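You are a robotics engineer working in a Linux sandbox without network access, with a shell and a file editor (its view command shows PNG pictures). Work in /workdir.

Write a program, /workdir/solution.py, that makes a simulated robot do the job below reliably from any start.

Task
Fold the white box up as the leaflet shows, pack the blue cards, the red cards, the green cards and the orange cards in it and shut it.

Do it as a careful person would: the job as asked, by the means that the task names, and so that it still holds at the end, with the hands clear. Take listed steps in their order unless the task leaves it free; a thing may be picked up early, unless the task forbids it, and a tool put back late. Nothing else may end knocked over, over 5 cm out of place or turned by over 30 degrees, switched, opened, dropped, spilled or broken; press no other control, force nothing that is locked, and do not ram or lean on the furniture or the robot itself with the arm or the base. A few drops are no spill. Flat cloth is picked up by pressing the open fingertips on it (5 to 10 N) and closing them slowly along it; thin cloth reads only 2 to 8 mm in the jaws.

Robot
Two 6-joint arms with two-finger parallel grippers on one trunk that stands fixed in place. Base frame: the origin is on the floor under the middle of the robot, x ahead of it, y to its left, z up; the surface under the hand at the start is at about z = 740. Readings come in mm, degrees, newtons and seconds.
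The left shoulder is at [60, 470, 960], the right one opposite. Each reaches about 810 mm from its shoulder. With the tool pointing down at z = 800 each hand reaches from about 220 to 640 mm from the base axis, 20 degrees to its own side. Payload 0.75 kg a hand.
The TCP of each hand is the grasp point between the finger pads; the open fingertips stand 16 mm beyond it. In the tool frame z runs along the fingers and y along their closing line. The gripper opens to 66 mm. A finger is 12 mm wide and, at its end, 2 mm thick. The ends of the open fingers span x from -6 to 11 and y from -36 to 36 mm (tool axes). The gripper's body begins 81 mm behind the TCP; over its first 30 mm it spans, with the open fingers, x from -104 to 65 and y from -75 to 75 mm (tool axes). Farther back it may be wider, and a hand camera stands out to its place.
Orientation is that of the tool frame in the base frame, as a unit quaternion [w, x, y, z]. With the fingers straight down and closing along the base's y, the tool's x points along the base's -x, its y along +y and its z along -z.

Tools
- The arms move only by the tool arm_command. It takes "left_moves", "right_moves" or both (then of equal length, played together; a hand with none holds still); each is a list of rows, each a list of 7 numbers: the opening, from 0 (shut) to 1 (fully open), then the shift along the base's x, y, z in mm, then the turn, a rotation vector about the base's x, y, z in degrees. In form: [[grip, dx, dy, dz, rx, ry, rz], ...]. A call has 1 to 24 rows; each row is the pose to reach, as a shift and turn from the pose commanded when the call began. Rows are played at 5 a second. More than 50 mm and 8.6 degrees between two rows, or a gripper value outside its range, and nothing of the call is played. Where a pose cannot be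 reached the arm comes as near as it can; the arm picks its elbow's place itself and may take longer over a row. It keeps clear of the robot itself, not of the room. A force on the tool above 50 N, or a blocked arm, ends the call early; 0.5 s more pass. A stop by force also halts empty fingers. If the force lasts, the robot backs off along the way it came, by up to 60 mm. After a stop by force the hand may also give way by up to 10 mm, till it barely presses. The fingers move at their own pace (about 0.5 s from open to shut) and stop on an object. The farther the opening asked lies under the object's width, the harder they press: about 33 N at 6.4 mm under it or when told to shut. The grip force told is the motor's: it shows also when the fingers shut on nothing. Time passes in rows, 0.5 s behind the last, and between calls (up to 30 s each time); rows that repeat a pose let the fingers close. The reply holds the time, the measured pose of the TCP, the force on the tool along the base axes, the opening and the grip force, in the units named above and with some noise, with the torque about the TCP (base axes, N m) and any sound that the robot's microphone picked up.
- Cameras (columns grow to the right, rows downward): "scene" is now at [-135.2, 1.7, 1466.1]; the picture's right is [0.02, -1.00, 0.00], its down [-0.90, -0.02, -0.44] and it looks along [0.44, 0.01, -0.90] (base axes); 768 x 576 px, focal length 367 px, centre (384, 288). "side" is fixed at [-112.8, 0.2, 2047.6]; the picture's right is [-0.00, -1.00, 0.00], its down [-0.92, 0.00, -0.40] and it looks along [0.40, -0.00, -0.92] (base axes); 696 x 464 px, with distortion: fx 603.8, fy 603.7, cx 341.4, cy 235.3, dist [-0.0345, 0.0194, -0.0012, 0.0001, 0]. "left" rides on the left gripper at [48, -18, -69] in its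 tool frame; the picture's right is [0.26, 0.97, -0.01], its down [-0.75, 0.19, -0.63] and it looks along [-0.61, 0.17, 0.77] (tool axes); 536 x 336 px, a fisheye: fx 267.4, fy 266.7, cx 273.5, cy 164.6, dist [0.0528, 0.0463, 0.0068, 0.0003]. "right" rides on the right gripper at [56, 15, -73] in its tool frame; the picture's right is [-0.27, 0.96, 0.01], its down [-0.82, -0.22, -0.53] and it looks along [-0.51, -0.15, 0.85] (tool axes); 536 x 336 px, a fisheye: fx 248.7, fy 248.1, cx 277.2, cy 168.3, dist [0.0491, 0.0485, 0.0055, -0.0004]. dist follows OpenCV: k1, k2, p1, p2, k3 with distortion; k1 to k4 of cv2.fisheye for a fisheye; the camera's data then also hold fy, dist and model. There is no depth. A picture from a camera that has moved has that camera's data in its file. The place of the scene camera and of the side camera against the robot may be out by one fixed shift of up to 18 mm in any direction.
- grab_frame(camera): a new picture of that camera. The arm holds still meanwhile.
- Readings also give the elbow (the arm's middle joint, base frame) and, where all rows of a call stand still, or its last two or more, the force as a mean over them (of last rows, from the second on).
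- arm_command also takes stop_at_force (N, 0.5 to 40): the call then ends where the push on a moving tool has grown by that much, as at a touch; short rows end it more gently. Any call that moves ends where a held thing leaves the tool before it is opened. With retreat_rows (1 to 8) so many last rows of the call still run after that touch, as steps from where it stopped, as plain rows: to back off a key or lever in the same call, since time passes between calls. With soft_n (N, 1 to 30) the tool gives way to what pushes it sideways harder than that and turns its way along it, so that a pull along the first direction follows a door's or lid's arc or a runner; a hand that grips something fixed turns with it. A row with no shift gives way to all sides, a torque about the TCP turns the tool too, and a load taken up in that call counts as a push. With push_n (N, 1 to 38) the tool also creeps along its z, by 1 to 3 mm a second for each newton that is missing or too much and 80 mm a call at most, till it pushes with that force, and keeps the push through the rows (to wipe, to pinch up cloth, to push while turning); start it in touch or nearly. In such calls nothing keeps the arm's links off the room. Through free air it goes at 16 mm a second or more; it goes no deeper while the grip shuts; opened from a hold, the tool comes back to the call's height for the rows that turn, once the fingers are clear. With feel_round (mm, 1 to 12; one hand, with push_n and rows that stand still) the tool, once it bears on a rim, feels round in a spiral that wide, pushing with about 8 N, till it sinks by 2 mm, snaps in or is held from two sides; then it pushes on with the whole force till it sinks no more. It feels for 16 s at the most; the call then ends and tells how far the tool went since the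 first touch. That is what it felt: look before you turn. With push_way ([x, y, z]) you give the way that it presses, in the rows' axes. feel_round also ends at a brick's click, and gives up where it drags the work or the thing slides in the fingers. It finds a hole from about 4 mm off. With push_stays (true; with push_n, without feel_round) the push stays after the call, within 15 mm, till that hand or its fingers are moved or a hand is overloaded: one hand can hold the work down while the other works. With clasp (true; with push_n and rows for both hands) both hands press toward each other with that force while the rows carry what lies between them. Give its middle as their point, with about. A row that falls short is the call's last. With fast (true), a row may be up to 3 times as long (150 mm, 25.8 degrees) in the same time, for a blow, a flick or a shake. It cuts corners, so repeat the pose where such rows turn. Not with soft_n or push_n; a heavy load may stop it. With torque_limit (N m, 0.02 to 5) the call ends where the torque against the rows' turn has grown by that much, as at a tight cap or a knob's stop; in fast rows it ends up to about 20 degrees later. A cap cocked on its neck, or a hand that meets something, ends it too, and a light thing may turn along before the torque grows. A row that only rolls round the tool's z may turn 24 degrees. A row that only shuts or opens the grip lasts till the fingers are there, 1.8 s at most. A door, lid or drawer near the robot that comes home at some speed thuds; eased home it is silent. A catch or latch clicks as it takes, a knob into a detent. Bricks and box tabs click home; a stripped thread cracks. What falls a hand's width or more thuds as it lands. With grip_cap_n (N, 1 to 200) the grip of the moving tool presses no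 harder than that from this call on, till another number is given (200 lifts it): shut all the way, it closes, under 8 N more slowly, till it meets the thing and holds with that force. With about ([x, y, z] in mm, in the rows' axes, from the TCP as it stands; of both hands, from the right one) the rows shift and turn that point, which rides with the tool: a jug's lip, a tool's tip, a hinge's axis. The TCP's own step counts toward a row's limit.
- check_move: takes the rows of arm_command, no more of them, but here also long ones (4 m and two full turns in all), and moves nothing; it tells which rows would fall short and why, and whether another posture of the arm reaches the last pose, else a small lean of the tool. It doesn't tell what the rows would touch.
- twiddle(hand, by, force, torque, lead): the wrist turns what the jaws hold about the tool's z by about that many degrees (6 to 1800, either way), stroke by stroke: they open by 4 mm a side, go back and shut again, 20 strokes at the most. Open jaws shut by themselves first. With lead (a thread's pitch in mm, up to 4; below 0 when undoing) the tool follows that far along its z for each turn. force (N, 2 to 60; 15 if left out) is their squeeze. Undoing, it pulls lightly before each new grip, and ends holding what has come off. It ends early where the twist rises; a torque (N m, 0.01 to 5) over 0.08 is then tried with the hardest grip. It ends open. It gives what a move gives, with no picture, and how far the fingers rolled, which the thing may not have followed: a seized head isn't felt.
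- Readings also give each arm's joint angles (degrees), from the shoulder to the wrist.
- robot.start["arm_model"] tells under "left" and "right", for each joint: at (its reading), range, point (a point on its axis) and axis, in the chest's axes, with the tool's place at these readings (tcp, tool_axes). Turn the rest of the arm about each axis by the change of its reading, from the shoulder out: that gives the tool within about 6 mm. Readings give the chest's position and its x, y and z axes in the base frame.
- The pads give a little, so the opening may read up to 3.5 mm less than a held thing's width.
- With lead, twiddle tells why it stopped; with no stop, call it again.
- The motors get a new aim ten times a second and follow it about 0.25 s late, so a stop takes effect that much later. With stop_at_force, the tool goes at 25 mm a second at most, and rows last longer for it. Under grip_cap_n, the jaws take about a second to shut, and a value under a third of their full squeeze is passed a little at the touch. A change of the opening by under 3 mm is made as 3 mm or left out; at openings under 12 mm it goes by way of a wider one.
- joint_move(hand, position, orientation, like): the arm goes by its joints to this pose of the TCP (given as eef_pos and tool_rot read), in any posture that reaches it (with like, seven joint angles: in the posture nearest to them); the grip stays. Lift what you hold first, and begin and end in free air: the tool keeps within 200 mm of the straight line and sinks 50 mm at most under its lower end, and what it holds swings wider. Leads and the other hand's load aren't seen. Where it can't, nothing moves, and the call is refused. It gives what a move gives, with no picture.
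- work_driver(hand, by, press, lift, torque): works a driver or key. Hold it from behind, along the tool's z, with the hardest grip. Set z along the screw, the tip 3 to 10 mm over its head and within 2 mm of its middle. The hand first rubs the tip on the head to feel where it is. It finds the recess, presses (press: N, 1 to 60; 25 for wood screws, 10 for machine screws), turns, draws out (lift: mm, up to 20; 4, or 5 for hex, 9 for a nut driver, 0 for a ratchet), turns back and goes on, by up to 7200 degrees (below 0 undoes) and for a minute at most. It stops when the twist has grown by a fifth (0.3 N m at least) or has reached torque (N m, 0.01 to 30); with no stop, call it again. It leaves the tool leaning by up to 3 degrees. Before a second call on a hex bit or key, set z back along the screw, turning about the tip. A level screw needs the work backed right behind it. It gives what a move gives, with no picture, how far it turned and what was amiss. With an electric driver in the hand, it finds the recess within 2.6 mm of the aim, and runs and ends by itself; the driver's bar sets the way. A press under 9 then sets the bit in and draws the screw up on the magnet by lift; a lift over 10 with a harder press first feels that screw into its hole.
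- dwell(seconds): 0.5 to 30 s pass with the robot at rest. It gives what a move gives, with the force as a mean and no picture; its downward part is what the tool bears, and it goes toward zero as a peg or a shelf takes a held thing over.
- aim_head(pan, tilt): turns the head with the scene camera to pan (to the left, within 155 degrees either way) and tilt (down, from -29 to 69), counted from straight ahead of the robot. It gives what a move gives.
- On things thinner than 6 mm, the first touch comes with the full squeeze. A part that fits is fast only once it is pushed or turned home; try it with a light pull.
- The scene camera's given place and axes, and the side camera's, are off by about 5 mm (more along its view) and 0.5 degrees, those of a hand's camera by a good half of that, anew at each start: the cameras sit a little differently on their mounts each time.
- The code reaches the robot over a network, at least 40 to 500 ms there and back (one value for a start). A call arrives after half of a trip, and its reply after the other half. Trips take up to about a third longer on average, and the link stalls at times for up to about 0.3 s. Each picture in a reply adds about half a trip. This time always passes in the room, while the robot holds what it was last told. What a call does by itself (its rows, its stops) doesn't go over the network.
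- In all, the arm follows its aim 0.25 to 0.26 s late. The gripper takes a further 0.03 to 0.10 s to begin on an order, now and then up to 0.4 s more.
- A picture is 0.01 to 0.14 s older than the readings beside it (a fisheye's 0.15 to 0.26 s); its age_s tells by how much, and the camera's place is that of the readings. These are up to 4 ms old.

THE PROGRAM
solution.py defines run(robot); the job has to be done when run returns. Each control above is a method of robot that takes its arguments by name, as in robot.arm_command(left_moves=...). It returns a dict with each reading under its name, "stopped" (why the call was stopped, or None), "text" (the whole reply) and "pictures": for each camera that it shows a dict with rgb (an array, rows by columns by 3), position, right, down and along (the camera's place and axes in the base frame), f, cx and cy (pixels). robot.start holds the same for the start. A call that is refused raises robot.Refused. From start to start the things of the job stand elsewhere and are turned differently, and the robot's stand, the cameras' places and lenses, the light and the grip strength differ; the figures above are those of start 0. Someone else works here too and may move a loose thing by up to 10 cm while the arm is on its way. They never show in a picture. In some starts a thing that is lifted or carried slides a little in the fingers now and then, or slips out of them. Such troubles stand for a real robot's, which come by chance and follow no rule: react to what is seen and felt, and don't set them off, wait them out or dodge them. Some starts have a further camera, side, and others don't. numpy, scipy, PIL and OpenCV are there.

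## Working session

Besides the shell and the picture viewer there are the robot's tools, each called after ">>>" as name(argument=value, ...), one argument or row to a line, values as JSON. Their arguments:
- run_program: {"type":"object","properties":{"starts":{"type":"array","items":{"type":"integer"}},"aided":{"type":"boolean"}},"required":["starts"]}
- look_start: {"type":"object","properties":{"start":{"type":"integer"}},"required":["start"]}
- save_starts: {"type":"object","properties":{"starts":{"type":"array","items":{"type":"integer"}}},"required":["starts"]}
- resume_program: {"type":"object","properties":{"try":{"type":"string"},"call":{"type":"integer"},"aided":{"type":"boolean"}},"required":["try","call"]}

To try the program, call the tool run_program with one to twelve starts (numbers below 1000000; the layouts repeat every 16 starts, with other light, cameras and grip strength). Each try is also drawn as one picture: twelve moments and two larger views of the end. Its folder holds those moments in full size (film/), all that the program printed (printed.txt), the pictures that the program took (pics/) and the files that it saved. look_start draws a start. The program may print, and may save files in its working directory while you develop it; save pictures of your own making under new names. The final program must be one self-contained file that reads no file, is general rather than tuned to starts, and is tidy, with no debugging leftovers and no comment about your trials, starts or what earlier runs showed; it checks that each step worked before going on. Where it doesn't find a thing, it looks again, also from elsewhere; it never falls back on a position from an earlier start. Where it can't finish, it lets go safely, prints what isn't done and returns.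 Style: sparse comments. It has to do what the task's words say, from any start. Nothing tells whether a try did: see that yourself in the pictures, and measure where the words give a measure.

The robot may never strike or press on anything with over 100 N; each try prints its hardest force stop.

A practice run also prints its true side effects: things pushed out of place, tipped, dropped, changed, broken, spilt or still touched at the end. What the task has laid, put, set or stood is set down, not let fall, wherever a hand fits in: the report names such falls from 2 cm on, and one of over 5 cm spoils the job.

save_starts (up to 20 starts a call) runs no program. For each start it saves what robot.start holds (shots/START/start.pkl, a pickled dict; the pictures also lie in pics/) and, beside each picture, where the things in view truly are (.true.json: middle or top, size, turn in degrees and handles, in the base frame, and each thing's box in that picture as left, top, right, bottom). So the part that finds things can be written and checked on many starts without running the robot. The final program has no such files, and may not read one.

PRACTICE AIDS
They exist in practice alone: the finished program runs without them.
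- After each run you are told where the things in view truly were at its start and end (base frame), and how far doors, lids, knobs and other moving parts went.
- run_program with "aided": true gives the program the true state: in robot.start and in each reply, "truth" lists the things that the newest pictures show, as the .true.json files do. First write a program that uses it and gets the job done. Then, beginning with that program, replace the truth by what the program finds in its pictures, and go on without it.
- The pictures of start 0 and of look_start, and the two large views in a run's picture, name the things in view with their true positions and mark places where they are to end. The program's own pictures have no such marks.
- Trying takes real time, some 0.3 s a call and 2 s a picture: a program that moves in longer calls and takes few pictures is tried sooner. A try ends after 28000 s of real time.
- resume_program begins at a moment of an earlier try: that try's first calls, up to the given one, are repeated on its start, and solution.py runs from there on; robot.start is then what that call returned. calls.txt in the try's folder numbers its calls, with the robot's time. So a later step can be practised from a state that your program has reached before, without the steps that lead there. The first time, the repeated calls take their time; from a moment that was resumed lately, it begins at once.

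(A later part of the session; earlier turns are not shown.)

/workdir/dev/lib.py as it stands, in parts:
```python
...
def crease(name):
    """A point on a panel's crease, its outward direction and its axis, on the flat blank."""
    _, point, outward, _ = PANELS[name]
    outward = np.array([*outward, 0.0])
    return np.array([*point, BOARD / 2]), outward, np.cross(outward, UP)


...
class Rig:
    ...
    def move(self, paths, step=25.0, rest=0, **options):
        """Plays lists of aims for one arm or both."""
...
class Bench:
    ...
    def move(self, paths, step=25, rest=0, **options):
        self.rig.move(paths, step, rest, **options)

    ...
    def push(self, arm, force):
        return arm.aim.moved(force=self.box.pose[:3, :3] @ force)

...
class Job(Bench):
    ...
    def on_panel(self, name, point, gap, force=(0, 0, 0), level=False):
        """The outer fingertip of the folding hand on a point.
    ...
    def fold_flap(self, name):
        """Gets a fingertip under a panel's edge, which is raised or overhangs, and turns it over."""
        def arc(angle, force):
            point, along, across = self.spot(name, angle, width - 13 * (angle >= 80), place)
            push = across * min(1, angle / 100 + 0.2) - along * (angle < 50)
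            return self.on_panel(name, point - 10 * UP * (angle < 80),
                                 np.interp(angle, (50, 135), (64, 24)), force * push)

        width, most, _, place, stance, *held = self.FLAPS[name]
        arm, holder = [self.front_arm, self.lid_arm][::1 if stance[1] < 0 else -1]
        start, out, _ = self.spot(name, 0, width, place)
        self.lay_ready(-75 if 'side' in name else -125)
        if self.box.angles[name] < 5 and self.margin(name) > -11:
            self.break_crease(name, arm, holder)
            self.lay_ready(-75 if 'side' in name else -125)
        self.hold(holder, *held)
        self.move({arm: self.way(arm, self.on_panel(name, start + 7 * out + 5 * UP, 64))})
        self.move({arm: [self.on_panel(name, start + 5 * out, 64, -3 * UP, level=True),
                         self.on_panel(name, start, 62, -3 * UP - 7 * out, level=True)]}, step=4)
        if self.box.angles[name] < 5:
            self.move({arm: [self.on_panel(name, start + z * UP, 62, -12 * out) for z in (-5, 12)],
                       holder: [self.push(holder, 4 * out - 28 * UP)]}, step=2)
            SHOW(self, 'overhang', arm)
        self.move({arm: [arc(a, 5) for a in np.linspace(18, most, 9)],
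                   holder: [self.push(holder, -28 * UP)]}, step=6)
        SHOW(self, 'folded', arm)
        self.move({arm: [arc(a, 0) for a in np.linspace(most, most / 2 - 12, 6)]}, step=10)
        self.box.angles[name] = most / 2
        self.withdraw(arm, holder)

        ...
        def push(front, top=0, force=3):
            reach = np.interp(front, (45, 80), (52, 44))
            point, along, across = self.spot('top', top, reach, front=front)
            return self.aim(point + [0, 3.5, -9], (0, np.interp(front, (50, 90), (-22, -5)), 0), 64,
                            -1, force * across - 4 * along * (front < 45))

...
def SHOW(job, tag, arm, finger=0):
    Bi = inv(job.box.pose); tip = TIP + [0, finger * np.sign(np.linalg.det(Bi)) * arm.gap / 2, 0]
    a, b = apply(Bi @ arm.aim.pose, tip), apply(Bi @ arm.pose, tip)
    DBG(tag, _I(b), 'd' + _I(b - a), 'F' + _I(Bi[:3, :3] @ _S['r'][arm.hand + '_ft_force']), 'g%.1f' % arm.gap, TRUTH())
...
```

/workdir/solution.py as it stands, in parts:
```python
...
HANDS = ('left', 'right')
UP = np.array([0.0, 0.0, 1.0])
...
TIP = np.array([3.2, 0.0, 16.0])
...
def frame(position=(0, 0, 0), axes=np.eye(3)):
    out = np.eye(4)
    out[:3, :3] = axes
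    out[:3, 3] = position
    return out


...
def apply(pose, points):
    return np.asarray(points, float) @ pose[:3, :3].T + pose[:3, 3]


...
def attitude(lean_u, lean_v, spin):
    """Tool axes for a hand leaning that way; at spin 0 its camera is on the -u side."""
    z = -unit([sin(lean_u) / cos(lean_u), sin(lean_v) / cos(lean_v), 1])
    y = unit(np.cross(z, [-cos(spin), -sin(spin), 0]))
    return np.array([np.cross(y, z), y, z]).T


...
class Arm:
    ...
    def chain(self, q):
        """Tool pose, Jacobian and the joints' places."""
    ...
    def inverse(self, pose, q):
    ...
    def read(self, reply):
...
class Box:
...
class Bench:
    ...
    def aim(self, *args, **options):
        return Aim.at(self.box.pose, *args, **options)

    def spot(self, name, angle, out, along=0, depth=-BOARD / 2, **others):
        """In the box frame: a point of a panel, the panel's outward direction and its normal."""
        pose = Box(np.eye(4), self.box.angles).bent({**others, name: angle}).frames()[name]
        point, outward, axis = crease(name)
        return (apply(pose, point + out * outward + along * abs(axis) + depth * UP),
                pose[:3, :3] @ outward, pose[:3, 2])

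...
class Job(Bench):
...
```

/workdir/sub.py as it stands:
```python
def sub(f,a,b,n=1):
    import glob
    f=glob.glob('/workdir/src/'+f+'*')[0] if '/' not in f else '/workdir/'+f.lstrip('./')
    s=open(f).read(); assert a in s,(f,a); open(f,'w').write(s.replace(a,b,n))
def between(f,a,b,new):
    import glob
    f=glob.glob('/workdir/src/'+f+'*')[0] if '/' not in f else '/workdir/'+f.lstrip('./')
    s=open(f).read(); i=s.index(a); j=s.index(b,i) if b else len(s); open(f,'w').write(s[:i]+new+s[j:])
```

```bash
cd /workdir; grep -n "def pry" -A45 src_081/e_steps.py; grep -n "def fold_flap" -A45 src_081/e_steps.py; grep -n "FLAPS = " -A8 src_081/e_steps.py; grep -n "def on_panel" -A16 src_081/e_steps.py
```

```text
99:    def pry(self, name, arm, holder):
100-        """Lifts a panel off the table by its cut edge."""
101-        def edge(height):
102-            return self.spot(name, np.degrees(np.arcsin(min(1, height / width))), width, place)
103-
104-        def low(off, force=(0, 0, 0)):
105-            return self.on_panel(name, start + off * out, 58 + off, force, level=True)
106-
107-        width, _, _, place, stance, *_ = self.FLAPS[name]
108-        (start, out, _), height = edge(0), width * sin(28)
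109-        finger = np.sign(attitude(*stance)[:, 1] @ out)
110-        squeeze = 26 if name == 'flap' else 22
111-        self.pried.add(name)
112-        self.move({arm: self.way(arm, low(7).moved(10 * UP))})
113-        self.move({arm: [low(7, -4 * UP), *(low(0, -6 * UP - n * out) for n in (4, squeeze))],
114-                   holder: [holder.aim] * 5 + [self.push(holder, (squeeze - 8) * out - 30 * UP)]},
115-                  step=3)
116-        SHOW(self, 'in', arm, finger)
117-        first, risen, lift = self.tip(arm, finger), 0, 2
118-        for k in range(14):
119-            point, along, across = edge(max(0, risen) + 6.5)
120-            self.move({arm: [self.on_panel(name, point, 58, lift * across - squeeze * along)]}, 3)
121-            tip = self.tip(arm, finger)
122-            before, risen = risen, tip[2] - max(-1, first[2])
123-            if risen > height or (first - tip) @ out > 18:
124-                break
125-            gain = risen - before if k else 0
126-            lift = np.clip(lift + min(1.8, 6 - 1.5 * gain), 2, 13)
127-        SHOW(self, 'pried %d %.0f m%.0f' % (k, lift, self.margin(name)), arm, finger)
128-        (point, along, _), lower = edge(height), edge(height / 2)[0]
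129-        self.move({arm: [self.on_panel(name, point, 58, -3 * along),
130-                         *(self.on_panel(name, lower + off * out, 64) for off in (2, 12))],
131-                   holder: [self.push(holder, -28 * UP)]}, step=8)
132-        self.locate()
133-        DBG('located', ERR(self))
134-        self.move({arm: [self.on_panel(name, lower + 12 * out, 64), low(7, -3 * UP)]}, step=8)
135-
136-    def lever(self, name, handle):
137-        """Pins a panel to the table and tips the box over its crease by the panel opposite."""
138-        def tipped(angle, force=0):
139-            turn = rot(-angle * axis)
140-            lean = stance[0] - angle * out[0] * (1 if standing else 0.3)
141-            return self.aim(hinge + turn @ (point - 5 * UP - hinge), (lean, *stance[1:]), gap,
142-                            finger, -force * turn @ out)
143-
144-        (pin, pinning), (place, stance) = self.LEVERS[name], self.LEVERS[handle]
178:    def fold_flap(self, name):
179-        def arc(angle, force):
180-            point, along, across = self.spot(name, angle, width - 13 * (angle >= 80), place)
181-            push = across * min(1, angle / 100 + 0.2) - along * (angle < 50)
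182-            return self.on_panel(name, point - 10 * UP * (angle < 80),
183-                                 np.interp(angle, (50, 135), (64, 24)), force * push)
184-
185-        width, most, _, place, _, *held = self.FLAPS[name]
186-        arm, holder = [self.front_arm, self.lid_arm][::1 if 'side' in name else -1]
187-        if name in self.pried and name in self.LEVERS and self.box.angles[name] < 9:
188-            self.break_crease(name)
189-        if name in ('near wing', 'flap'):
190-            self.slide_box(402, -170)
191-        else:
192-            self.lay_ready(-75 if 'side' in name else -125)
193-        start, out, _ = self.spot(name, 0, width, place)
194-        self.hold(holder, *held)
195-        if self.box.angles[name] < 9:
196-            self.pry(name, arm, holder)
197-        else:
198-            self.move({arm: self.way(arm, self.on_panel(name, start + 7 * out + 5 * UP, 64))})
199-        self.move({arm: [self.on_panel(name, start, 62, -3 * UP - 7 * out, level=True),
200-                         *(arc(a, 5) for a in np.linspace(18, most, 9))]}, step=6)
201-        SHOW(self, 'folded', arm)
202-        self.move({arm: [arc(a, 0) for a in np.linspace(most, most / 2 - 12, 6)]}, step=10)
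203-        self.box.angles[name] = most / 2
204-        self.withdraw(arm, holder)
205-
206-    # ------------------------------------------------------------------ ears
207-
208-    def fold_ear(self, name):
209-        """Sweeps an ear round and pinches it flat on its side, so that it springs back square."""
210-        def at(angle, depth, gap, side, force=0):
211-            point, _, across = self.spot(name, angle, 33, 4 * s, depth, **{PANELS[name][0]: side})
212-            return self.aim((*point[:2], 31), stance, gap, finger, force * across * [1, 1, 0])
213-
214-        stance, *held = self.EARS[name]
215-        arm, holder = [self.front_arm, self.lid_arm][::1 if 'front' in name else -1]
216-        s = ENDS[name.split()[0]]
217-        finger = -s * np.sign(attitude(*stance)[0, 1])
218-        self.lay_ready()
219-        self.hold(holder, *held, gap=60, force=30)
220-        self.move({arm: self.way(arm, at(0, -28, 5, 66))})
221-        self.move({arm: [at(0, -12, 5, 83, 1), at(15, -12, 5, 83, 3), at(40, -12, 20, 83, 2)]}, 8)
222-        self.move({arm: [at(60, -10, 40, 80, 1.5), at(90, -9, 60, 72, 1.5)]}, step=8)
223-        self.move({arm: [at(115, -8, 58, 72, 1), at(140, -5, 40, 80)]}, step=8)
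8:    FLAPS = {
9-        'far side': (49.2, 140, 55, -55, (6, -24, 90), (-45, -35), (-15, 30, 30)),
10-        'near side': (49.2, 140, 55, 50, (-6, -20, 90), (66, 66), (0, 35, 30)),
11-        'far wing': (41.9, 178, 84, 18, (6, 28, -90), (-45, 205), (-15, -30, -30)),
12-        'near wing': (41.9, 178, 84, 8, (-6, 20, -90), (78, 198), (0, -34, 0)),
13-        'flap': (41.0, 126, 42, 0, (0, 12, 0), (0, 143), (-5, -31, 0)),
14-    }
15-    # panel: (place along the crease and stance of the hand there, when the box is tipped)
16-    LEVERS = {
87:    def on_panel(self, name, point, gap, force=(0, 0, 0), level=False):
88-        """The outer fingertip of the folding hand on a point.
89-
90-        At the table's near edge the hand is held almost level: the inner fingertip
91-        then rests on the board and keeps the outer one from dropping over that edge.
92-        """
93-        stance = self.FLAPS[name][4]
94-        finger = np.sign(attitude(*stance)[:, 1] @ crease(name)[1])
95-        if level and -14 < self.margin(name) < 22:
96-            stance = (-2.7, *stance[1:])
97-        return self.aim(point, stance, gap, finger, force)
98-
99-    def pry(self, name, arm, holder):
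100-        """Lifts a panel off the table by its cut edge."""
101-        def edge(height):
102-            return self.spot(name, np.degrees(np.arcsin(min(1, height / width))), width, place)
103-
```

```bash
cd /workdir && sed -n 200,520p src/e_steps.py
```

```text
    def take_side(self):
        """Pinches the near side upright and pins the box to the table by it."""
        arm, side = self.lid_arm, self.on_side
        self.move({arm: self.way(arm, side(-116, 52, 78), 100)}, step=30)
        self.confirm()
        self.move({arm: [side(-116, 52, 6)]})
        self.move({arm: [side(-98, 44, 3, -1, 6), side(-104, 8, 3, -1, 6), side(-106, 0, force=6),
                         side(-106, 0, force=28)]}, step=4, rest=1)
        SHOW(self, 'side', arm)
        expect(arm.gap > 0.7, 'the near side is not between the fingers')
        slack, self.box.angles['near side'] = self.box.angles['near side'], 90
        self.locate()
        DBG('located', ERR(self))
        self.box.angles['near side'] = slack

    def free_side(self):
        arm, side = self.lid_arm, self.on_side
        self.move({arm: [side(-106, 0, 4)]}, rest=1)
        self.move({arm: [side(-106, 14, 7)]}, rest=1)
        self.move({arm: [side(-106, 14, 17), side(-114, 48, 23)]}, step=6, rest=1)
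        self.withdraw(arm)

    def raise_front(self):
        """Stands the front wall up and creases the inner wall so that it stays bent over."""
        def push(front, top=0, force=3):
            reach = np.interp(front, (45, 80), (52, 44))
            point, along, across = self.spot('top', top, reach, front=front)
            return self.aim(point + [0, 3.5, -9], (0, np.interp(front, (50, 90), (-22, -5)), 0), 64,
                            -1, force * across - 4 * along * (front < 45))

        arm, holder = self.front_arm, self.lid_arm
        self.lay_ready(-125)
        self.take_side()
        self.move({arm: self.way(arm, self.aim((0, -194, 12), (0, -22, 0), 64, -1))})
        self.move({holder: [self.on_side(-106, 0), self.on_side(-106, 0, 25)],
                   arm: [self.aim((0, -192, 0), (0, -22, 0), 64, -1)]}, step=6)
        self.work_against(holder, arm, [push(6, force=0), push(8, force=0)], 4)
        SHOW(self, 'under', arm, -1)
        self.move({holder: [self.on_side(-106, 0), self.on_side(-106, 0, force=28)]}, step=6)
        self.work_against(holder, arm, [push(a) for a in (15, 22, 30, 38)], 5)
        SHOW(self, 'lifted', arm, -1)
        self.work_against(holder, arm, [push(a, force=2) for a in range(50, 91, 10)], 8)
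        for force in (5, 9, 13):
            self.work_against(holder, arm, [push(90, 32, force)], 4, 1)
            SHOW(self, 'broken', arm, -1)
            if self.tip(arm, -1)[1] > -55:
                break
        self.crease_top(arm, holder)
        self.move({arm: self.rise(arm, 115)}, step=15)
        self.free_side()

    def crease_top(self, arm, holder):
        """Takes the inner wall, lays the front wall back by it and presses the two together."""
        def handle(front, lean, gap=0):
            point = self.spot('front', front, 49.3, 40, 0)[0]
            return self.aim(point + [0, 30 * sin(lean), 30 * cos(lean)], (0, lean, 0), gap)

        def press(top, lean, gap, force=0):
            point, _, across = self.spot('top', top, 32, 40, front=0)
            return self.aim(point, (0, lean, 0), gap, -1, force * across)

        self.work_against(holder, arm, [handle(72, 15, 40)], 8)
        self.move({arm: [handle(72, 15)]}, rest=3)
        SHOW(self, 'grip', arm)
        if arm.gap > 0.7:
            self.move({arm: [handle(a, 38 - 0.3 * a) for a in (60, 45, 30, 15, 0)]}, step=7)
            SHOW(self, 'laid', arm)
            self.move({arm: [press(130, 36, 14), press(145, 20, 26, 3), press(160, 5, 28, 6),
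                             press(175, 0, 28, 8)]}, step=5, rest=1)
            SHOW(self, 'over', arm, -1)
            self.move({arm: [press(top, 0, 38) for top in (170, 145, 120, 90)]}, step=8)
            self.box.angles.update(front=20, top=82, inner=4)

    def is_raised(self):
        self.look(self.FRONTS)
        return self.box.angles['front'] > 10 and self.box.angles['top'] > 60

    def lock_front(self):
        """Rolls the inner wall over the ears while both sides are kept upright."""
        arm, holder = self.front_arm, self.lid_arm
        self.lay_ready(-125)
        self.take_side()
        self.square_corner(arm, holder)
        if self.roll_in(arm, holder) and self.flatten(arm, holder):
            self.press_home(arm)
        self.move({arm: [self.push(arm, -8 * UP)]}, grip_cap_n=200)
        self.free_side()
        self.move({arm: [arm.aim.moved(3 * UP), arm.aim.moved(3 * UP, gap=OPEN)]}, rest=3)
        self.move({arm: self.rise(arm, 100)}, step=10)

    def square_corner(self, arm, holder):
        """One finger stands the far side up, the other the front wall, whose top traps the ears."""
        def corner(u, angle, inward=0, forward=0):
            _, v, z = self.spot('front', angle, 49.3, depth=0)[0]
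            return self.aim((u, v - 7.5, z - 19), (0, 0, -40), 64, -1, (-inward, forward, 0))

        self.move({arm: self.way(arm, self.aim((100, -146, 8), (0, 0, -40), 64, -1), 100)})
        self.work_against(holder, arm, [corner(100, 28), corner(99, 40, 0, 2.5),
                                        corner(98, 52, 0, 3.5), corner(73, 52, 6, 3.5)], 5, 1)
        SHOW(self, 'side', arm, 1)
        self.work_against(holder, arm, [corner(73, 70, 4.5, 8), corner(73, 90, 3, 10)], 5, 1)
        SHOW(self, 'corner', arm, -1)
        self.work_against(holder, arm, [
            corner(73, 90, 0, 8), self.aim((73, -87, 32), (-24, -25, -50), 66, -1, (0, 8, 0)),
            self.aim((71, -83.5, 32), (0, -38, 0), 66, -1, (0, 8, 0))], 6)
        SHOW(self, 'swung', arm, -1)

    def roll_in(self, arm, holder):
        """One finger backs the front wall while the other turns the inner wall down onto it."""
        def roll(v, z, forward, down):
            span = v + 83.5, max(0, z - 31)
            return self.aim((70, v, z), (0, -heading(span), 0), norm(span), 1, (0, forward, -down))

        self.work_against(holder, arm, [roll(-48, 68, 8, 0), roll(-49.5, 54, 7.5, 2)], 5, 1)
        SHOW(self, 'backed', arm, 1)
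        self.work_against(holder, arm, [roll(-49, 44, 7, 7), roll(-51, 36, 5, 9),
                                        roll(-55, 29, 3, 7)], 4, 1)
        SHOW(self, 'rolled', arm, 1)
        return self.tip(arm, 1)[2] < 42 and arm.gap < 42

    def flatten(self, arm, holder):
        """Squeezes the inner wall upright by its edge; rocking eases its tabs over the floor."""
        def foot(lean, gap, force, height=3):
            aim = self.aim((26, width - 82, height), (0, lean, 0), max(gap, width + 0.3 * lean), 1)
            return aim.moved(gap=gap, force=-force * UP)

        for _ in range(9):
            width = min(arm.gap, 28)
            for force in (9, 14, 20):
                self.work_against(holder, arm, [foot(12, width + 12, force)], 5)
                SHOW(self, 'low', arm, 1)
                if self.tip(arm, 1)[2] < 5:
                    break
            width = np.clip(width - 3, 9, 23)
            self.move({arm: [foot(12, width + 4, 8)] * 2 + [foot(12, 0, 8)]}, step=5, rest=2)
            SHOW(self, 'sq', arm, 1)
            width = max(9, arm.gap - 6)
            self.move({arm: [foot(a, 0, 3, 6.5 - a / 4) for a in range(10, -1, -1)]}, rest=1)
            SHOW(self, 'rock', arm, 1)
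            if arm.gap < 10:
                return arm.gap > 5
        return False

    def press_home(self, arm):
        """Pinches the double wall and strokes it down till the tabs click into their slots."""
        def wall(height, gap, force=0):
            return self.aim((26, -78.2, height), (0, 0, 0), gap, force=-force * UP)

        self.move({arm: [wall(5, 0)]}, rest=5, grip_cap_n=6)
        SHOW(self, 'eased', arm)
        for squeeze in (10, 18, 200):
            self.move({arm: [arm.aim.moved(2 * UP, gap=14)]}, rest=2)
            self.move({arm: [wall(24, 14)]}, step=6)
            self.move({arm: [wall(24, 0)]}, rest=4, grip_cap_n=squeeze)
            for force in (14, 22, 29, 35, 40):
                self.move({arm: [wall(21, 0, force)]}, rest=2)
                SHOW(self, 'push %d %d' % (squeeze, force), arm)
                if self.rig.clicks >= 2 or self.tip(arm)[2] < 15:
                    break
            self.move({arm: [wall(self.tip(arm)[2], 0)]})
            if self.rig.clicks >= 2:
                break
        self.box.angles.update({'front': 90, 'top': 84, 'inner': 96,
                                'near side': 90, 'far side': 90})

    def is_locked(self):
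        self.look(self.FRONTS, *([{f'{end} side': a} for a in range(62, 95, 4)] for end in ENDS))
        if self.box.angles['front'] < 80:
            self.rig.clicks = 0
        return self.rig.clicks > 0

    # --------------------------------------------------------------- packing

    def pack(self, colour):
        """The packs go in two stacks of two."""
        self.lay_ready(-25, reach=(400, 418))
        self.find_packs()
        below = [pack.place + UP * pack.size[2] for pack in self.packed.values()]
        u = (-40, 40, 40, -40)[len(below)]
        level = max([BOARD] + [top[2] for top in below if top[0] * u > 0])
        goal = frame(apply(self.box.pose, (u, 6, level)), rot(UP * heading(self.box.pose[:, 1])))
        self.carry_pack(colour, goal, 64)
        self.packed[colour] = Pack(inv(self.box.pose) @ goal, self.packs.pop(colour).scale)

    def is_packed(self, colour):
        self.park()
        view = self.locate()
        KEEP('packed', view=view, box=self.box, colour=colour, packed=self.packed)
        pack = self.packed.pop(colour, None)
        if pack and shows_colour(view, self.box, pack, colour):
            self.packed[colour] = pack
            DBG('lies', PERR(self, colour, Pack(self.box.pose @ pack.pose, pack.scale)))
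        return colour in self.packed

    # ------------------------------------------------------------------- lid

    WINGS = 'near wing', 'far wing'
    LIDS = [{'back': back, 'lid': lid, 'flap': 90 if lid > 70 else 60} for back, lid in (
        *product(range(0, 49, 8), (0, 20, 35)), *product(range(44, 77, 8), range(44, 61, 4)),
        (82, 62), (86, 76), (87, 80), (87, 84), (88, 88), (88, 93))]

    def square_wings(self):
        """A wing that has been pushed open since it was folded would land on the side."""
        for name in self.WINGS:
            if not self.is_folded(name):
                self.fold_flap(name)
                expect(self.is_folded(name), f'the {name} stands open')

    def raise_back(self):
        """Breaks the back wall's crease by lifting the lid by its flap."""
        def by_flap(angle, force=0, gap=0):
            point, _, across = self.spot('back', angle, 202, depth=0)
            lean = 20 - 0.7 * angle
            return self.aim(point + [0, 20 * sin(lean), 20 * cos(lean)], (0, lean, 0), gap,
                            force=force * across)

        arm, holder = self.lid_arm, self.front_arm
        self.lay_ready(-25, reach=(400, 418))
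        stack = max(pack.place[2] + pack.size[2] for pack in self.packed.values())
        self.hold(holder, (-40, -15), (-10, -30, 0), 0, 22, stack)
        self.move({arm: self.way(arm, by_flap(0, gap=44), 110)})
        self.move({arm: [by_flap(0)]}, rest=2)
        expect(arm.gap > 0.7, 'the flap is not between the fingers')
        self.move({arm: [by_flap(a, 1) for a in range(10, 61, 10)]}, step=12)
        SHOW(self, 'raised', arm)
        self.move({arm: [by_flap(a) for a in (50, 40, 30, 22)]}, step=14)
        self.move({arm: [arm.aim.moved(gap=60)]}, rest=2)
        self.box.angles['back'] = 18
        self.withdraw(arm, holder, height=135)

    def is_back_raised(self):
        self.look(self.LIDS)
        return self.spot('lid', self.box.angles['lid'], 153)[0][2] > 35

    def behind(self, back, lid, force=(0, 0, 0), off=0):
        """One fingertip on the lid's outside; once that leans in, the other backs the box."""
        if back + lid < 89:
            edge = self.spot('lid', lid, 153, back=back)[0]
            return self.aim(edge + [0, off - 4, -22], (0, 40, 0), np.clip(edge[2] - 80, 0, 64), -1)
        point = self.spot('lid', lid, 55, depth=-3 - off, back=back)[0]
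        lean = np.degrees(np.arccos(max(cos(40), (83.5 - point[1]) / 64)))
        return self.aim(point, (0, lean, 0), 64, -1, force)

    def before(self, v, z, lean, force=(0, 0, 0)):
        """Both fingertips side by side, coming from the front with their leading corners."""
        return self.aim((0, v - 5 * cos(lean), z - 10 * sin(lean)), (0, -lean, 90), 60, force=force)

    def shut(self):
        """Pushes the lid over and tucks its flap in; the hands take turns at backing the box."""
        arm, helper = self.lid_arm, self.front_arm
        back, lid = self.box.angles['back'], self.box.angles['lid']
        self.move({arm: [self.behind(back, lid, off=45).moved(70 * UP)],
                   helper: [self.before(-125, 130, 45), self.before(-115, 75, 45)]}, step=30)
        self.confirm()
        if back + lid < 166:
            self.push_over(arm, helper, back, min(lid, 58))
            self.tuck(arm, helper)
        self.move({helper: [self.before(-50, 105, 35)]})
        self.move({helper: [self.before(-50, 72, 35, -2 * UP)]}, step=6)
        self.move({arm: [self.behind(90, 64, off=40)]}, step=10)
        for force in (3, 6, 10):
            self.move({helper: [self.before(-50, 58, 35, -force * UP)]}, step=3, rest=1)
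            SHOW(self, 'shut', helper)
            if not 55 < self.tip(helper)[2] < 62:
                break
        self.move({helper: [self.before(-50, z, 35) for z in (60, 75, 100)]}, step=6)
        self.box.angles.update(self.LIDS[-1])

    def push_over(self, arm, helper, back, lid):
        behind = self.behind
        self.move({arm: [behind(back, lid, off=45)], helper: [self.before(-95, 42, 45)]})
        self.move({helper: [self.before(-84, 42, 45)]}, step=4)
        self.move({arm: [behind(a, lid) for a in (*np.arange(back, 85, 10), 88, 90)]}, step=12)
        self.move({arm: [behind(90, a, (0, -2.5 * cos(a), -2.5 * sin(a)))
                         for a in np.linspace(lid, 64, 7)]}, step=5)
        SHOW(self, 'ajar', arm, -1)
        expect(difference(arm.pose, arm.aim.pose)[2] < 9, 'the lid does not come down')
        self.move({helper: [self.before(-125, 50, 45), self.before(-130, 100, 25)]})
        self.box.angles.update(back=90, lid=59, flap=60)

    def tuck(self, arm, helper):
        """Bends the flap down and takes it in behind the front wall; the lid comes along."""
        def glance(lids, flaps):
            self.move({helper: [self.before(-115, 125, 20)]}, rest=2)
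            self.measure([self.rig.view('scene'), self.rig.view(helper.hand)],
                         [{'back': 90 - a, 'lid': lid + a} for a in (0, 5) for lid in lids],
                         [{'flap': flap} for flap in flaps])
            return map(self.box.angles.get, ('back', 'lid', 'flap'))

        def on_flap(lid, flap, force):
            _, v, z = self.spot('flap', flap, 36, 0, -3, lid=lid)[0]
            return self.before(v, max(58, z), 20, (0, force, 0))

        back, lid, flap = glance(range(48, 69), range(30, 71, 5))
        ajar = back + lid - 86
        self.move({helper: [on_flap(lid, flap - 25, 0)]})
        self.move({helper: [on_flap(lid, flap + (104 - flap) * k / 5, 0.7 * k) for k in range(6)],
                   arm: [self.behind(90, ajar, (0, -1 - 0.6 * k, -2)) for k in range(6)]}, rest=1)
        SHOW(self, 'tuck', helper)
        self.move({helper: [on_flap(a, 108, 3.5) for a in np.linspace(lid, 166 - back, 6)],
                   arm: [*(self.behind(90, a, (0, -4, -3)) for a in np.linspace(ajar, 79, 6)),
                         self.behind(90, 82, (0, -4, -4))]}, rest=2)
        SHOW(self, 'in', helper)
        self.move({helper: [self.before(-80, 60, 20), self.before(-95, 70, 20)],
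                   arm: [self.behind(90, 82, -4 * UP)]}, step=8)
        self.box.angles.update(back=90, lid=80, flap=95)
        back, lid, flap = glance(range(72, 88), (40, 50, 55, 60, 95))
        expect(back + lid > 166.5 and flap > 72, 'the flap did not go in')

    def is_shut(self):
        views = self.look(self.LIDS)
        inside = self.box.bent(dict.fromkeys(self.WINGS, 90))
        outside = [inside.bent({name: angle}) for name in self.WINGS for angle in (0, -20)]
        return (inside.angles['back'] + inside.angles['lid'] > 175.5
                and max(support(views, box) for box in outside) < support(views, inside) + 30)


def run(robot):
    job = Job(robot)
    steps = job.steps()
```

```bash
cd /workdir; cat dry; cat dev/dry.py 2>/dev/null | head -80; cat tr | head -40; ls dev | tail -30
```

```text
#!/usr/bin/env python3
# kinematic dry run of the dev build: prints calls with tight reach/limits/clearance
import sys,os,pickle,inspect,numpy as np
os.chdir('/tmp'); G={'__name__':'sol'}; exec(compile(open('/workdir/solution.py').read(),'solution.py','exec'),G); globals().update({k:v for k,v in G.items() if k[:2]!='__'})
from scipy.spatial import cKDTree
def boxpts(x,y,z):
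    g=np.array(np.meshgrid(*[np.linspace(a,b,2+int(abs(b-a)/14)) for a,b in (x,y,z)])).reshape(3,-1).T
    return g[((g==g.min(0))|(g==g.max(0))).any(1)]
BODY=np.vstack([boxpts((-30,50),(-68,68),(-111,-81)),boxpts((-35,35),(-36,36),(-235,-111)),boxpts((-104,-30),(-25,25),(-135,-75))])
def cloud(arm,pose,gap):
    f=[[3.2+sx*(5+.21*d),s*(gap/2+t*(2+.45*d)),16-d] for d in range(0,81,10) for s in(1,-1) for sx in(1,-1) for t in(0,1)]
    c=np.array([52,-17*arm.side,-71])+boxpts((-13,13),(-13,13),(-13,13))
    return apply(pose,np.vstack([f,c,BODY]))
NF=72
class R0: start=pickle.load(open('/workdir/shots/0/start.pkl','rb'))
job=Job(R0); rig=job.rig; M=int(os.environ.get('MIRROR',1)); job.box=Box(frame((430,-60*M,742),np.diag([1,M,1.])))
job.lid_arm,job.front_arm=[rig.arms[h] for h in HANDS[::M]]; job.table_edge=(0,float(os.environ.get('EDGE',250)))
rec={h:[] for h in HANDS}; order=Arm.order
def o2(s,aim):
    p=order(s,aim); rec[s.hand].append((aim,p,s.q)); return p
Arm.order=o2
class Fake:
    t=0;n=0;Refused=KeyError
    def arm_command(s,**kw):
        n=max(map(len,rec.values())); s.t+=n*.2+.8; s.n+=1; w=dict(reach=0,lim=999,trunk=999,hands=999,low=999,j5=999,row=0)
        for h in HANDS:
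            if h+'_moves' in kw:
                m=np.diff(np.array([[0]*7]+kw[h+'_moves']),axis=0); w['row']=max(w['row'],norm(m[:,1:4],axis=1).max())
        for k in range(n):
            C=[]
            for h,a in rig.arms.items():
                aim,p,q=rec[h][k] if rec[h] else (a.aim,a.command,a.q); C.append((cloud(a,aim.pose,aim.gap),cloud(a,p,aim.gap)))
                if not rec[h]: continue
                w['reach']=max(w['reach'],*[norm(apply(x,[0,0,-200])-a.points[1]) for x in(p,aim.pose)])
                w['lim']=min(w['lim'],(q-a.limits[:,0])[[0,1,3,4,5]].min(),(a.limits[:,1]-q).min()); w['j5hi']=max(w.get('j5hi',0),q[4]); w['j5']=min(w['j5'],q[4])
                w['trunk']=min(w['trunk'],*[np.maximum(c[:,0]-187,c[:,2]-860).min() for c in C[-1]]); w['low']=min(w['low'],C[-1][0][NF:,2].min()-job.box.pose[2,3])
            w['hands']=min(w['hands'],*[cKDTree(C[0][j]).query(C[1][j])[0].min() for j in(0,1)])
        bad={k:int(v) for k,v in w.items() if {'reach':v>578,'lim':v<8,'trunk':v<10,'hands':v<18,'low':v<30,'j5':v<15,'j5hi':v>118,'row':v>47}[k]}
        if bad or len(sys.argv)>1: print(s.n,[h[0] for h in HANDS if rec[h]],STEP[0],'>'.join('%s:%d'%(f.function,f.lineno-f.frame.f_code.co_firstlineno) for f in inspect.stack()[4:-5][::-1]),bad)
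        for r in rec.values(): r.clear()
        return dict(stopped=None,text='')
    def __getattr__(s,n): return lambda **k:dict(stopped=None,text='')
rig.robot=Fake()
def take(r):
    for a in rig.arms.values(): a.measured=a.q-a.offset; a.gap=a.aim.gap or (54 if any(f.function=='carry_pack' for f in inspect.stack(0)) else 8)
    return r
rig.take=take; Arm.is_slack=lambda s:False
import collections; G["_S"]["r"]=collections.defaultdict(float)
for k in 'DBG SHOW CKPT PIC KEEP CHEAT'.split(): G[k]=lambda *a,**k:None
G['DRY']=True; G['ERR']=G['PERR']=lambda *a:''; STEP=['']
G['expect']=lambda c,m:(None if c or 'reach' not in m else print('!!',m))
def look(s,*c): A=s.front_arm,s.lid_arm; s.withdraw(*A); s.move({a:[s.post(a,0),s.post(a)] for a in A}); return []
def fp(s):
    s.park()
    if not s.packs: s.packs={c:Pack(frame((x,y,742),rot(UP*a)),1) for c,(x,y,a) in zip(HUES,eval(os.environ.get('PACKS','(296,-354,15),(373,264,-36),(515,-391,20),(445,348,-11)')))}
ins=Job.insist
def insist(s,w,act,chk,*a,**k): STEP[0]=SLUG(w); ins(s,w,act,chk and (lambda *a:(chk(*a),True)[1]),*a,**k)
Job.is_packed=lambda s,c:s.park(); Job.look=look; Job.measure=Rig.view=lambda *a:None; Job.confirm=Job.locate=lambda s:None; Job.find_packs=fp; Job.inspect=lambda *a:True; Job.insist=insist; job.slips=dict.fromkeys(PANELS,int(os.environ.get('SLIPS',0))); job.park(); RESUME=('finding',)
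if 'dry_patch' in G: G['dry_patch'](job)
main(job,RESUME[0]); print('dry ok: %d moves, %d s'%(rig.robot.n,rig.robot.t))
#!/usr/bin/env python3
# ./tr RUN_start ckpt a b : both tips in that checkpoint's box frame for calls a..b
import sys; sys.path.insert(0,'/workdir/dev')
from t7 import *
d=sorted(glob.glob(f'runs/{sys.argv[1]}'))[0]
L,K=pickle.load(open(d+'/log.pkl','rb'))
n,st=pickle.load(open(d+f'/ck_{sys.argv[2]}.pkl','rb')); job=lib._unpack(st,{'spy':None})
Bi=inv(job.box.pose)
for n,name,kw,r in L:
    if int(sys.argv[3])<=n<=int(sys.argv[4]) and name!='grab_frame':
        s=''
        for a in (job.front_arm,job.lid_arm):
            a.read(r); s+=' %s%s g%.0f F%s'%(a.hand[0].upper() if a.hand+'_moves' in kw else a.hand[0],lib._I(apply(Bi@a.pose,TIP)),a.gap,lib._I(Bi[:3,:3]@r[a.hand+'_ft_force']))
        lib._S['truth'].update({x['name']:x for x in r.get('truth',[])})
        print(n,s,lib.TRUTH())
t3.py
t30.py
t31.py
t32.py
t33.py
t34.py
t35.py
t36.py
t37.py
t38.py
t39.py
t4.py
t40.py
t41.py
t42.py
t43.py
t44.py
t45.py
t46.py
t47.py
t48.py
t49.py
t5.py
t50.py
t51.py
t52.py
t6.py
t7.py
t8.py
t9.py
```

```bash
cd /workdir && cat > dev/t60.py <<'EOF'
import sys,os,pickle,numpy as np
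os.chdir('/tmp'); G={'__name__':'sol'}; exec(compile(open('/workdir/solution.py').read(),'solution.py','exec'),G); globals().update({k:v for k,v in G.items() if k[:2]!='__'})
def boxpts(x,y,z):
    g=np.array(np.meshgrid(*[np.linspace(a,b,2+int(abs(b-a)/14)) for a,b in (x,y,z)])).reshape(3,-1).T
    return g[((g==g.min(0))|(g==g.max(0))).any(1)]
BODY=np.vstack([boxpts((-30,50),(-68,68),(-111,-81)),boxpts((-35,35),(-36,36),(-235,-111)),boxpts((-104,-30),(-25,25),(-135,-75))])
class R0: start=pickle.load(open('/workdir/shots/0/start.pkl','rb'))
job=Job(R0); rig=job.rig
job.lid_arm,job.front_arm=[rig.arms[h] for h in HANDS]
print(job.lid_arm.limits)
for name,y,arm,lv,sp,places in (('near side',-75,job.lid_arm,(30,),(-90,-70,-110),(-38,0,35)),('near wing',-125,job.front_arm,(-30,),(90,70,110),(4,-20))):
  for X in (415,426):
    job.box=Box(frame((X,y,742)))
    for place in places:
      start,out,_=job.spot(name,0,job.FLAPS[name][0],place)
      for v in lv:
       for s in sp[:1]:
        for lu in (-8,-12,-16,-20,-25):
            st=(lu,v,s); f=np.sign(attitude(*st)[:,1]@out)
            a=job.aim(start-8*UP,st,62,f,-17*out+8*UP)
            q=arm.inverse(a.pose,arm.home)
            if q is None: print(name,X,place,st,None); continue
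            pose,J,_=arm.chain(q)
            load=np.r_[a.force,np.cross(pose[:3,:3]@TIP,a.force)]@J/1000
            c=apply(a.pose,BODY)
            print(name,X,place,st,q.round().astype(int),'room',int(min(np.delete(q-arm.limits[:,0],2).min(),(arm.limits[:,1]-q).min())),'tq',load.round(1),'trunk',int(np.maximum(c[:,0]-187,c[:,2]-860).min()),'minx',int(c[:,0].min()))
EOF
python3 dev/t60.py
```

```text
[[-175.  175.]
 [-104.   70.]
 [   2.  178.]
 [-175.  175.]
 [-105.  126.]
 [-175.  175.]]
near side 415 -38 (-8, 30, -90) [ 67  52  73  11  26 -34] room 18 tq [-9.9 -6.5 -5.2 -1.3 -2.6 -0.1] trunk 18 minx 205
near side 415 -38 (-12, 30, -90) [ 68  51  74   2  23 -26] room 18 tq [-9.9 -6.4 -5.1 -1.4 -2.1 -0.1] trunk 9 minx 196
near side 415 -38 (-16, 30, -90) [ 70  51  75  -9  22 -17] room 19 tq [-9.9 -6.3 -5.  -1.4 -1.4 -0.1] trunk 1 minx 188
near side 415 -38 (-20, 30, -90) [ 71  50  76 -22  21  -6] room 19 tq [-9.9 -6.2 -4.8 -1.5 -0.6 -0.1] trunk -6 minx 172
near side 415 -38 (-25, 30, -90) [ 73  50  77 -37  22   7] room 19 tq [-9.9 -6.  -4.6 -1.6  0.5 -0.1] trunk -15 minx 153
near side 415 0 (-8, 30, -90) [ 65  46  84  17  20 -41] room 23 tq [-9.3 -6.3 -5.4 -0.9 -3.  -0.1] trunk 18 minx 205
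near side 415 0 (-12, 30, -90) [ 67  46  86   5  17 -31] room 24 tq [-9.3 -6.2 -5.3 -1.  -2.4 -0.1] trunk 9 minx 196
near side 415 0 (-16, 30, -90) [ 68  45  87 -10  15 -17] room 24 tq [-9.3 -6.1 -5.1 -1.  -1.5 -0.1] trunk 1 minx 188
near side 415 0 (-20, 30, -90) [ 70  45  88 -27  15  -1] room 25 tq [-9.3 -6.  -4.9 -1.1 -0.2 -0.1] trunk -6 minx 172
near side 415 0 (-25, 30, -90) [ 72  45  89 -47  17  18] room 25 tq [-9.3 -5.8 -4.7 -1.2  1.2 -0.1] trunk -15 minx 153
near side 415 35 (-8, 30, -90) [ 63  42  94  25  16 -52] room 27 tq [-8.7 -6.1 -5.6 -0.6 -3.4 -0.1] trunk 18 minx 205
near side 415 35 (-12, 30, -90) [ 65  41  95  12  12 -39] room 28 tq [-8.7 -6.  -5.4 -0.6 -2.8 -0.1] trunk 9 minx 196
near side 415 35 (-16, 30, -90) [ 67  41  96  -9  10 -19] room 29 tq [-8.7 -5.9 -5.3 -0.7 -1.6 -0.1] trunk 1 minx 188
near side 415 35 (-20, 30, -90) [ 68  41  97 -36  10   7] room 29 tq [-8.7 -5.8 -5.1 -0.8  0.3 -0.1] trunk -6 minx 172
near side 415 35 (-25, 30, -90) [ 71  41  98 -62  13  32] room 29 tq [-8.7 -5.6 -4.8 -0.8  2.1 -0.1] trunk -15 minx 153
near side 426 -38 (-8, 30, -90) [ 66  53  71  12  27 -36] room 17 tq [-9.9 -6.6 -5.3 -1.3 -2.7 -0.1] trunk 29 minx 216
near side 426 -38 (-12, 30, -90) [ 67  52  73   3  24 -29] room 18 tq [-9.9 -6.5 -5.2 -1.4 -2.3 -0.1] trunk 20 minx 207
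near side 426 -38 (-16, 30, -90) [ 69  51  74  -7  22 -20] room 18 tq [-9.9 -6.4 -5.1 -1.4 -1.6 -0.1] trunk 12 minx 199
near side 426 -38 (-20, 30, -90) [ 70  51  75 -19  21  -9] room 19 tq [-9.9 -6.3 -4.9 -1.5 -0.8 -0.1] trunk 4 minx 183
near side 426 -38 (-25, 30, -90) [ 72  51  76 -35  22   4] room 19 tq [-9.9 -6.1 -4.7 -1.6  0.3 -0.1] trunk -4 minx 164
near side 426 0 (-8, 30, -90) [ 64  47  83  18  21 -43] room 22 tq [-9.3 -6.4 -5.5 -0.9 -3.1 -0.1] trunk 29 minx 216
near side 426 0 (-12, 30, -90) [ 65  46  84   7  18 -34] room 23 tq [-9.3 -6.3 -5.4 -1.  -2.6 -0.1] trunk 20 minx 207
near side 426 0 (-16, 30, -90) [ 67  46  86  -7  16 -21] room 24 tq [-9.3 -6.2 -5.2 -1.  -1.7 -0.1] trunk 12 minx 199
near side 426 0 (-20, 30, -90) [ 69  45  87 -24  15  -5] room 24 tq [-9.3 -6.1 -5.1 -1.1 -0.5 -0.1] trunk 4 minx 183
near side 426 0 (-25, 30, -90) [ 71  45  88 -44  17  14] room 24 tq [-9.3 -5.9 -4.8 -1.2  1.  -0.1] trunk -4 minx 164
near side 426 35 (-8, 30, -90) [ 62  43  92  26  17 -53] room 27 tq [-8.7 -6.3 -5.7 -0.6 -3.4 -0.1] trunk 29 minx 216
near side 426 35 (-12, 30, -90) [ 64  42  94  14  13 -42] room 28 tq [-8.7 -6.1 -5.6 -0.6 -3.  -0.1] trunk 20 minx 207
near side 426 35 (-16, 30, -90) [ 65  41  95  -5  11 -24] room 28 tq [-8.7 -6.  -5.4 -0.7 -1.9 -0.1] trunk 12 minx 199
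near side 426 35 (-20, 30, -90) [ 67  41  96 -31  10   1] room 28 tq [-8.7 -5.9 -5.2 -0.8 -0.1 -0.1] trunk 4 minx 183
near side 426 35 (-25, 30, -90) [ 69  41  97 -58  13  27] room 29 tq [-8.7 -5.8 -5.  -0.8  1.9 -0.1] trunk -4 minx 164
near wing 415 4 (-8, -30, 90) [ 64  49  79  16  22 -41] room 21 tq [-9.5 -6.5 -5.5 -1.  -3.  -0.1] trunk 29 minx 216
near wing 415 4 (-12, -30, 90) [ 66  48  81   6  20 -32] room 22 tq [-9.5 -6.4 -5.3 -1.1 -2.5 -0.1] trunk 21 minx 208
near wing 415 4 (-16, -30, 90) [ 67  47  82  -7  18 -21] room 22 tq [-9.5 -6.3 -5.2 -1.2 -1.7 -0.1] trunk 13 minx 200
near wing 415 4 (-20, -30, 90) [ 69  47  83 -22  17  -7] room 22 tq [-9.5 -6.1 -5.  -1.2 -0.6 -0.1] trunk 5 minx 184
near wing 415 4 (-25, -30, 90) [ 71  47  84 -41  18  10] room 23 tq [-9.5 -6.  -4.8 -1.3  0.7 -0.1] trunk -3 minx 165
near wing 415 -20 (-8, -30, 90) [ 63  45  86  20  19 -47] room 24 tq [-9.  -6.4 -5.6 -0.8 -3.2 -0.1] trunk 29 minx 216
near wing 415 -20 (-12, -30, 90) [ 65  45  88   9  16 -37] room 25 tq [-9.  -6.2 -5.5 -0.9 -2.7 -0.1] trunk 21 minx 208
near wing 415 -20 (-16, -30, 90) [ 66  44  89  -6  14 -22] room 25 tq [-9.  -6.1 -5.3 -0.9 -1.8 -0.1] trunk 13 minx 200
near wing 415 -20 (-20, -30, 90) [ 68  44  90 -26  13  -4] room 26 tq [-9.  -6.  -5.1 -1.  -0.4 -0.1] trunk 5 minx 184
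near wing 415 -20 (-25, -30, 90) [ 70  44  91 -49  15  18] room 26 tq [-9.  -5.9 -4.9 -1.1  1.2 -0.1] trunk -3 minx 165
near wing 426 4 (-8, -30, 90) [ 63  50  78  17  24 -42] room 20 tq [-9.5 -6.6 -5.6 -1.  -3.  -0.1] trunk 40 minx 227
near wing 426 4 (-12, -30, 90) [ 65  49  79   7  21 -35] room 21 tq [-9.5 -6.5 -5.5 -1.1 -2.6 -0.1] trunk 32 minx 219
near wing 426 4 (-16, -30, 90) [ 66  48  81  -5  18 -24] room 21 tq [-9.5 -6.4 -5.3 -1.2 -1.9 -0.1] trunk 24 minx 211
near wing 426 4 (-20, -30, 90) [ 68  48  82 -19  17 -11] room 22 tq [-9.5 -6.2 -5.2 -1.2 -0.9 -0.1] trunk 16 minx 195
near wing 426 4 (-25, -30, 90) [ 70  47  83 -38  18   7] room 22 tq [-9.5 -6.1 -4.9 -1.3  0.5 -0.1] trunk 7 minx 176
near wing 426 -20 (-8, -30, 90) [ 62  46  85  21  20 -48] room 23 tq [-9.  -6.5 -5.7 -0.8 -3.3 -0.1] trunk 40 minx 227
near wing 426 -20 (-12, -30, 90) [ 64  45  86  11  17 -39] room 24 tq [-9.  -6.4 -5.6 -0.9 -2.8 -0.1] trunk 32 minx 219
near wing 426 -20 (-16, -30, 90) [ 65  45  88  -3  15 -26] room 25 tq [-9.  -6.2 -5.4 -0.9 -2.  -0.1] trunk 24 minx 211
near wing 426 -20 (-20, -30, 90) [ 67  44  89 -22  14  -9] room 25 tq [-9.  -6.1 -5.3 -1.  -0.8 -0.1] trunk 16 minx 195
near wing 426 -20 (-25, -30, 90) [ 69  44  90 -45  15  14] room 25 tq [-9.  -6.  -5.  -1.1  1.  -0.1] trunk 7 minx 176
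```

```bash
cd /workdir && R=082 W=200 ./lg 'overhang' | head -20; R=069 W=220 ./lg 'pried' | grep 'm-[1-9][0-9]' | head -20;  R=067 W=220 ./lg 'pried' | grep 'm-[1-9][0-9]' | head; R=081 W=220 ./lg 'pried' | grep 'm-[1-9][0-9]' | head
```

```text
## runs/082_start1 15:16
86 overhang (-121 -38 15) d(4 0 -4) F(-5 -9 -8) g62.9 | (420 -72 746 1 0) Lside=13
290 overhang (-108 209 15) d(6 -2 -4) F(-5 7 -8) g64.0 | (414 -129 746 -1 0) Lwing=14
305 overhang (-108 211 14) d(5 0 -5) F(-4 9 -8) g63.1 | (416 -127 746 -1 0) Lwing=14
320 overhang (-106 210 15) d(7 -1 -4) F(-2 9 -9) g63.1 | (419 -125 746 -1 0) Lwing=14
## runs/082_start11 15:16
90 overhang (-125 -35 13) d(0 3 -6) F(-9 -2 -7) g63.2 | Lside=11
310 overhang (-110 210 13) d(3 -1 -5) F(-5 7 -9) g63.6 | Lwing=14
## runs/082_start12 15:16
## runs/082_start14 15:16
## runs/082_start15 15:16
## runs/082_start20 15:16
## runs/082_start5 15:16
## runs/082_start54 15:16
88 overhang (-123 -37 15) d(2 1 -3) F(-4 -10 -7) g63.6 | Lside=13
103 overhang (-123 -36 13) d(2 2 -6) F(-6 -8 -7) g63.3 | Lside=10
118 overhang (-123 -36 14) d(2 2 -5) F(-7 -4 -7) g63.1 | Lside=11
144 pried 0 2 m-41 (-111 39 9) d(45 -11 1) F(-2 2 -9) g58.4 | Lside=76
380 pried 4 5 m-35 (-134 218 22) d(4 3 -3) F(-18 4 0) g60.2 | Lwing=33
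```

```bash
cd /workdir && cat > /tmp/p.py <<'EOF'
from sub import *
sub('e_','''            self.move({arm: [self.on_panel(name, start + z * UP, 62, -12 * out) for z in (-5, 12)],
                       holder: [self.push(holder, 4 * out - 28 * UP)]}, step=2)
            SHOW(self, 'overhang', arm)
''','''            self.pry(name, arm, holder)
''')
sub('e_','''    def fold_flap(self, name):
''','''    def pry(self, name, arm, holder):
        """Breaks the crease of a panel that overhangs the table, by pressing its cut edge up."""
        def edge(angle, squeeze, lift):
            point = self.spot(name, angle, width, place)[0]
            return self.on_panel(name, point - 6 * UP, 62, lift * UP - squeeze * out)

        (width, _, _, place, *_), out = self.FLAPS[name], crease(name)[1]
        self.move({arm: [edge(0, 7, 0), edge(0, 17, 0)],
                   holder: [holder.aim] * 3 + [self.push(holder, 9 * out - 30 * UP)]}, 3, 1)
        SHOW(self, 'in', arm, np.sign(attitude(*self.FLAPS[name][4])[:, 1] @ out))
        for a in (10, 18, 26, 34):
            self.move({arm: [edge(a, 17, 5)]}, step=2)
            SHOW(self, 'overhang %d' % a, arm, np.sign(attitude(*self.FLAPS[name][4])[:, 1] @ out))

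    def fold_flap(self, name):
''')
EOF
PYTHONPATH=. python3 /tmp/p.py && UNTIL=nearside ./build all 082_start54:laying; cat build | head -40; grep -n "def SHOW" -A14 dev/lib.py
```

```text
resume runs/082_start54 call 82
#!/usr/bin/env python3
# ./build            -> final solution.py (debug lines stripped)
# ./build e3 [RUN:ckpt] -> dev build with dev/hook.py and dev/e3.py (main(job, resumed)); prints try/call to resume
import sys,glob,re,zlib,base64,pickle,os
os.chdir('/workdir')
src=''.join(open(f).read() for f in sorted(glob.glob('src/*.py')))
open('dev/lib.py','w').write(src+open('dev/hook.py').read().replace("open('log.txt', 'w')","__import__('sys').stdout"))
if len(sys.argv)==1:
    src=''.join(l for l in src.splitlines(True) if not re.match(r'\s*(DBG|SHOW|CKPT|PIC|KEEP)\(',l))
else:
    res=None
    if len(sys.argv)>2:
        r,c=sys.argv[2].split(':'); d=sorted(glob.glob(f'runs/{r}' if '_' in r else f'runs/{r}_*'))[-1]; b=open(f'{d}/ck_{c}.pkl','rb').read()
        res=(c,base64.b64encode(zlib.compress(b)).decode()); print('resume',d,'call',pickle.loads(b)[0])
    src+=open('dev/hook.py').read()+'RESUME = %r\n'%(res,)+'UNTIL = %r\nTRIES = %s\n'%(os.environ.get('UNTIL'),os.environ.get('TRIES',3))+open('dev/prim.py').read()+open(f'dev/{sys.argv[1]}.py').read()
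compile(src,'solution.py','exec')
open('solution.py','w').write(src)
1892:def SHOW(job, tag, arm, finger=0):
1893-    Bi = inv(job.box.pose); tip = TIP + [0, finger * np.sign(np.linalg.det(Bi)) * arm.gap / 2, 0]
1894-    a, b = apply(Bi @ arm.aim.pose, tip), apply(Bi @ arm.pose, tip)
1895-    DBG(tag, _I(b), 'd' + _I(b - a), 'F' + _I(Bi[:3, :3] @ _S['r'][arm.hand + '_ft_force']), 'g%.1f' % arm.gap, TRUTH())
1896-class _Spy:
1897-    def __init__(s, robot): s._r = robot; s.Refused = robot.Refused; s.start = robot.start; s._see(robot.start)
1898-    def _see(s, r):
1899-        if 'truth' in r: _S['truth'].update({x['name']: x for x in r['truth']})
1900-        if 'left_eef_pos' in r: _S['r'] = r
1901-    def __getattr__(s, name):
1902-        f = getattr(s._r, name)
1903-        def g(**kw):
1904-            r = f(**kw); _S['n'] += 1; s._see(r)
1905-            for p in r['pictures'].values(): p['n'] = _S['n']
1906-            _S['log'].append((_S['n'], name, kw, r))
```

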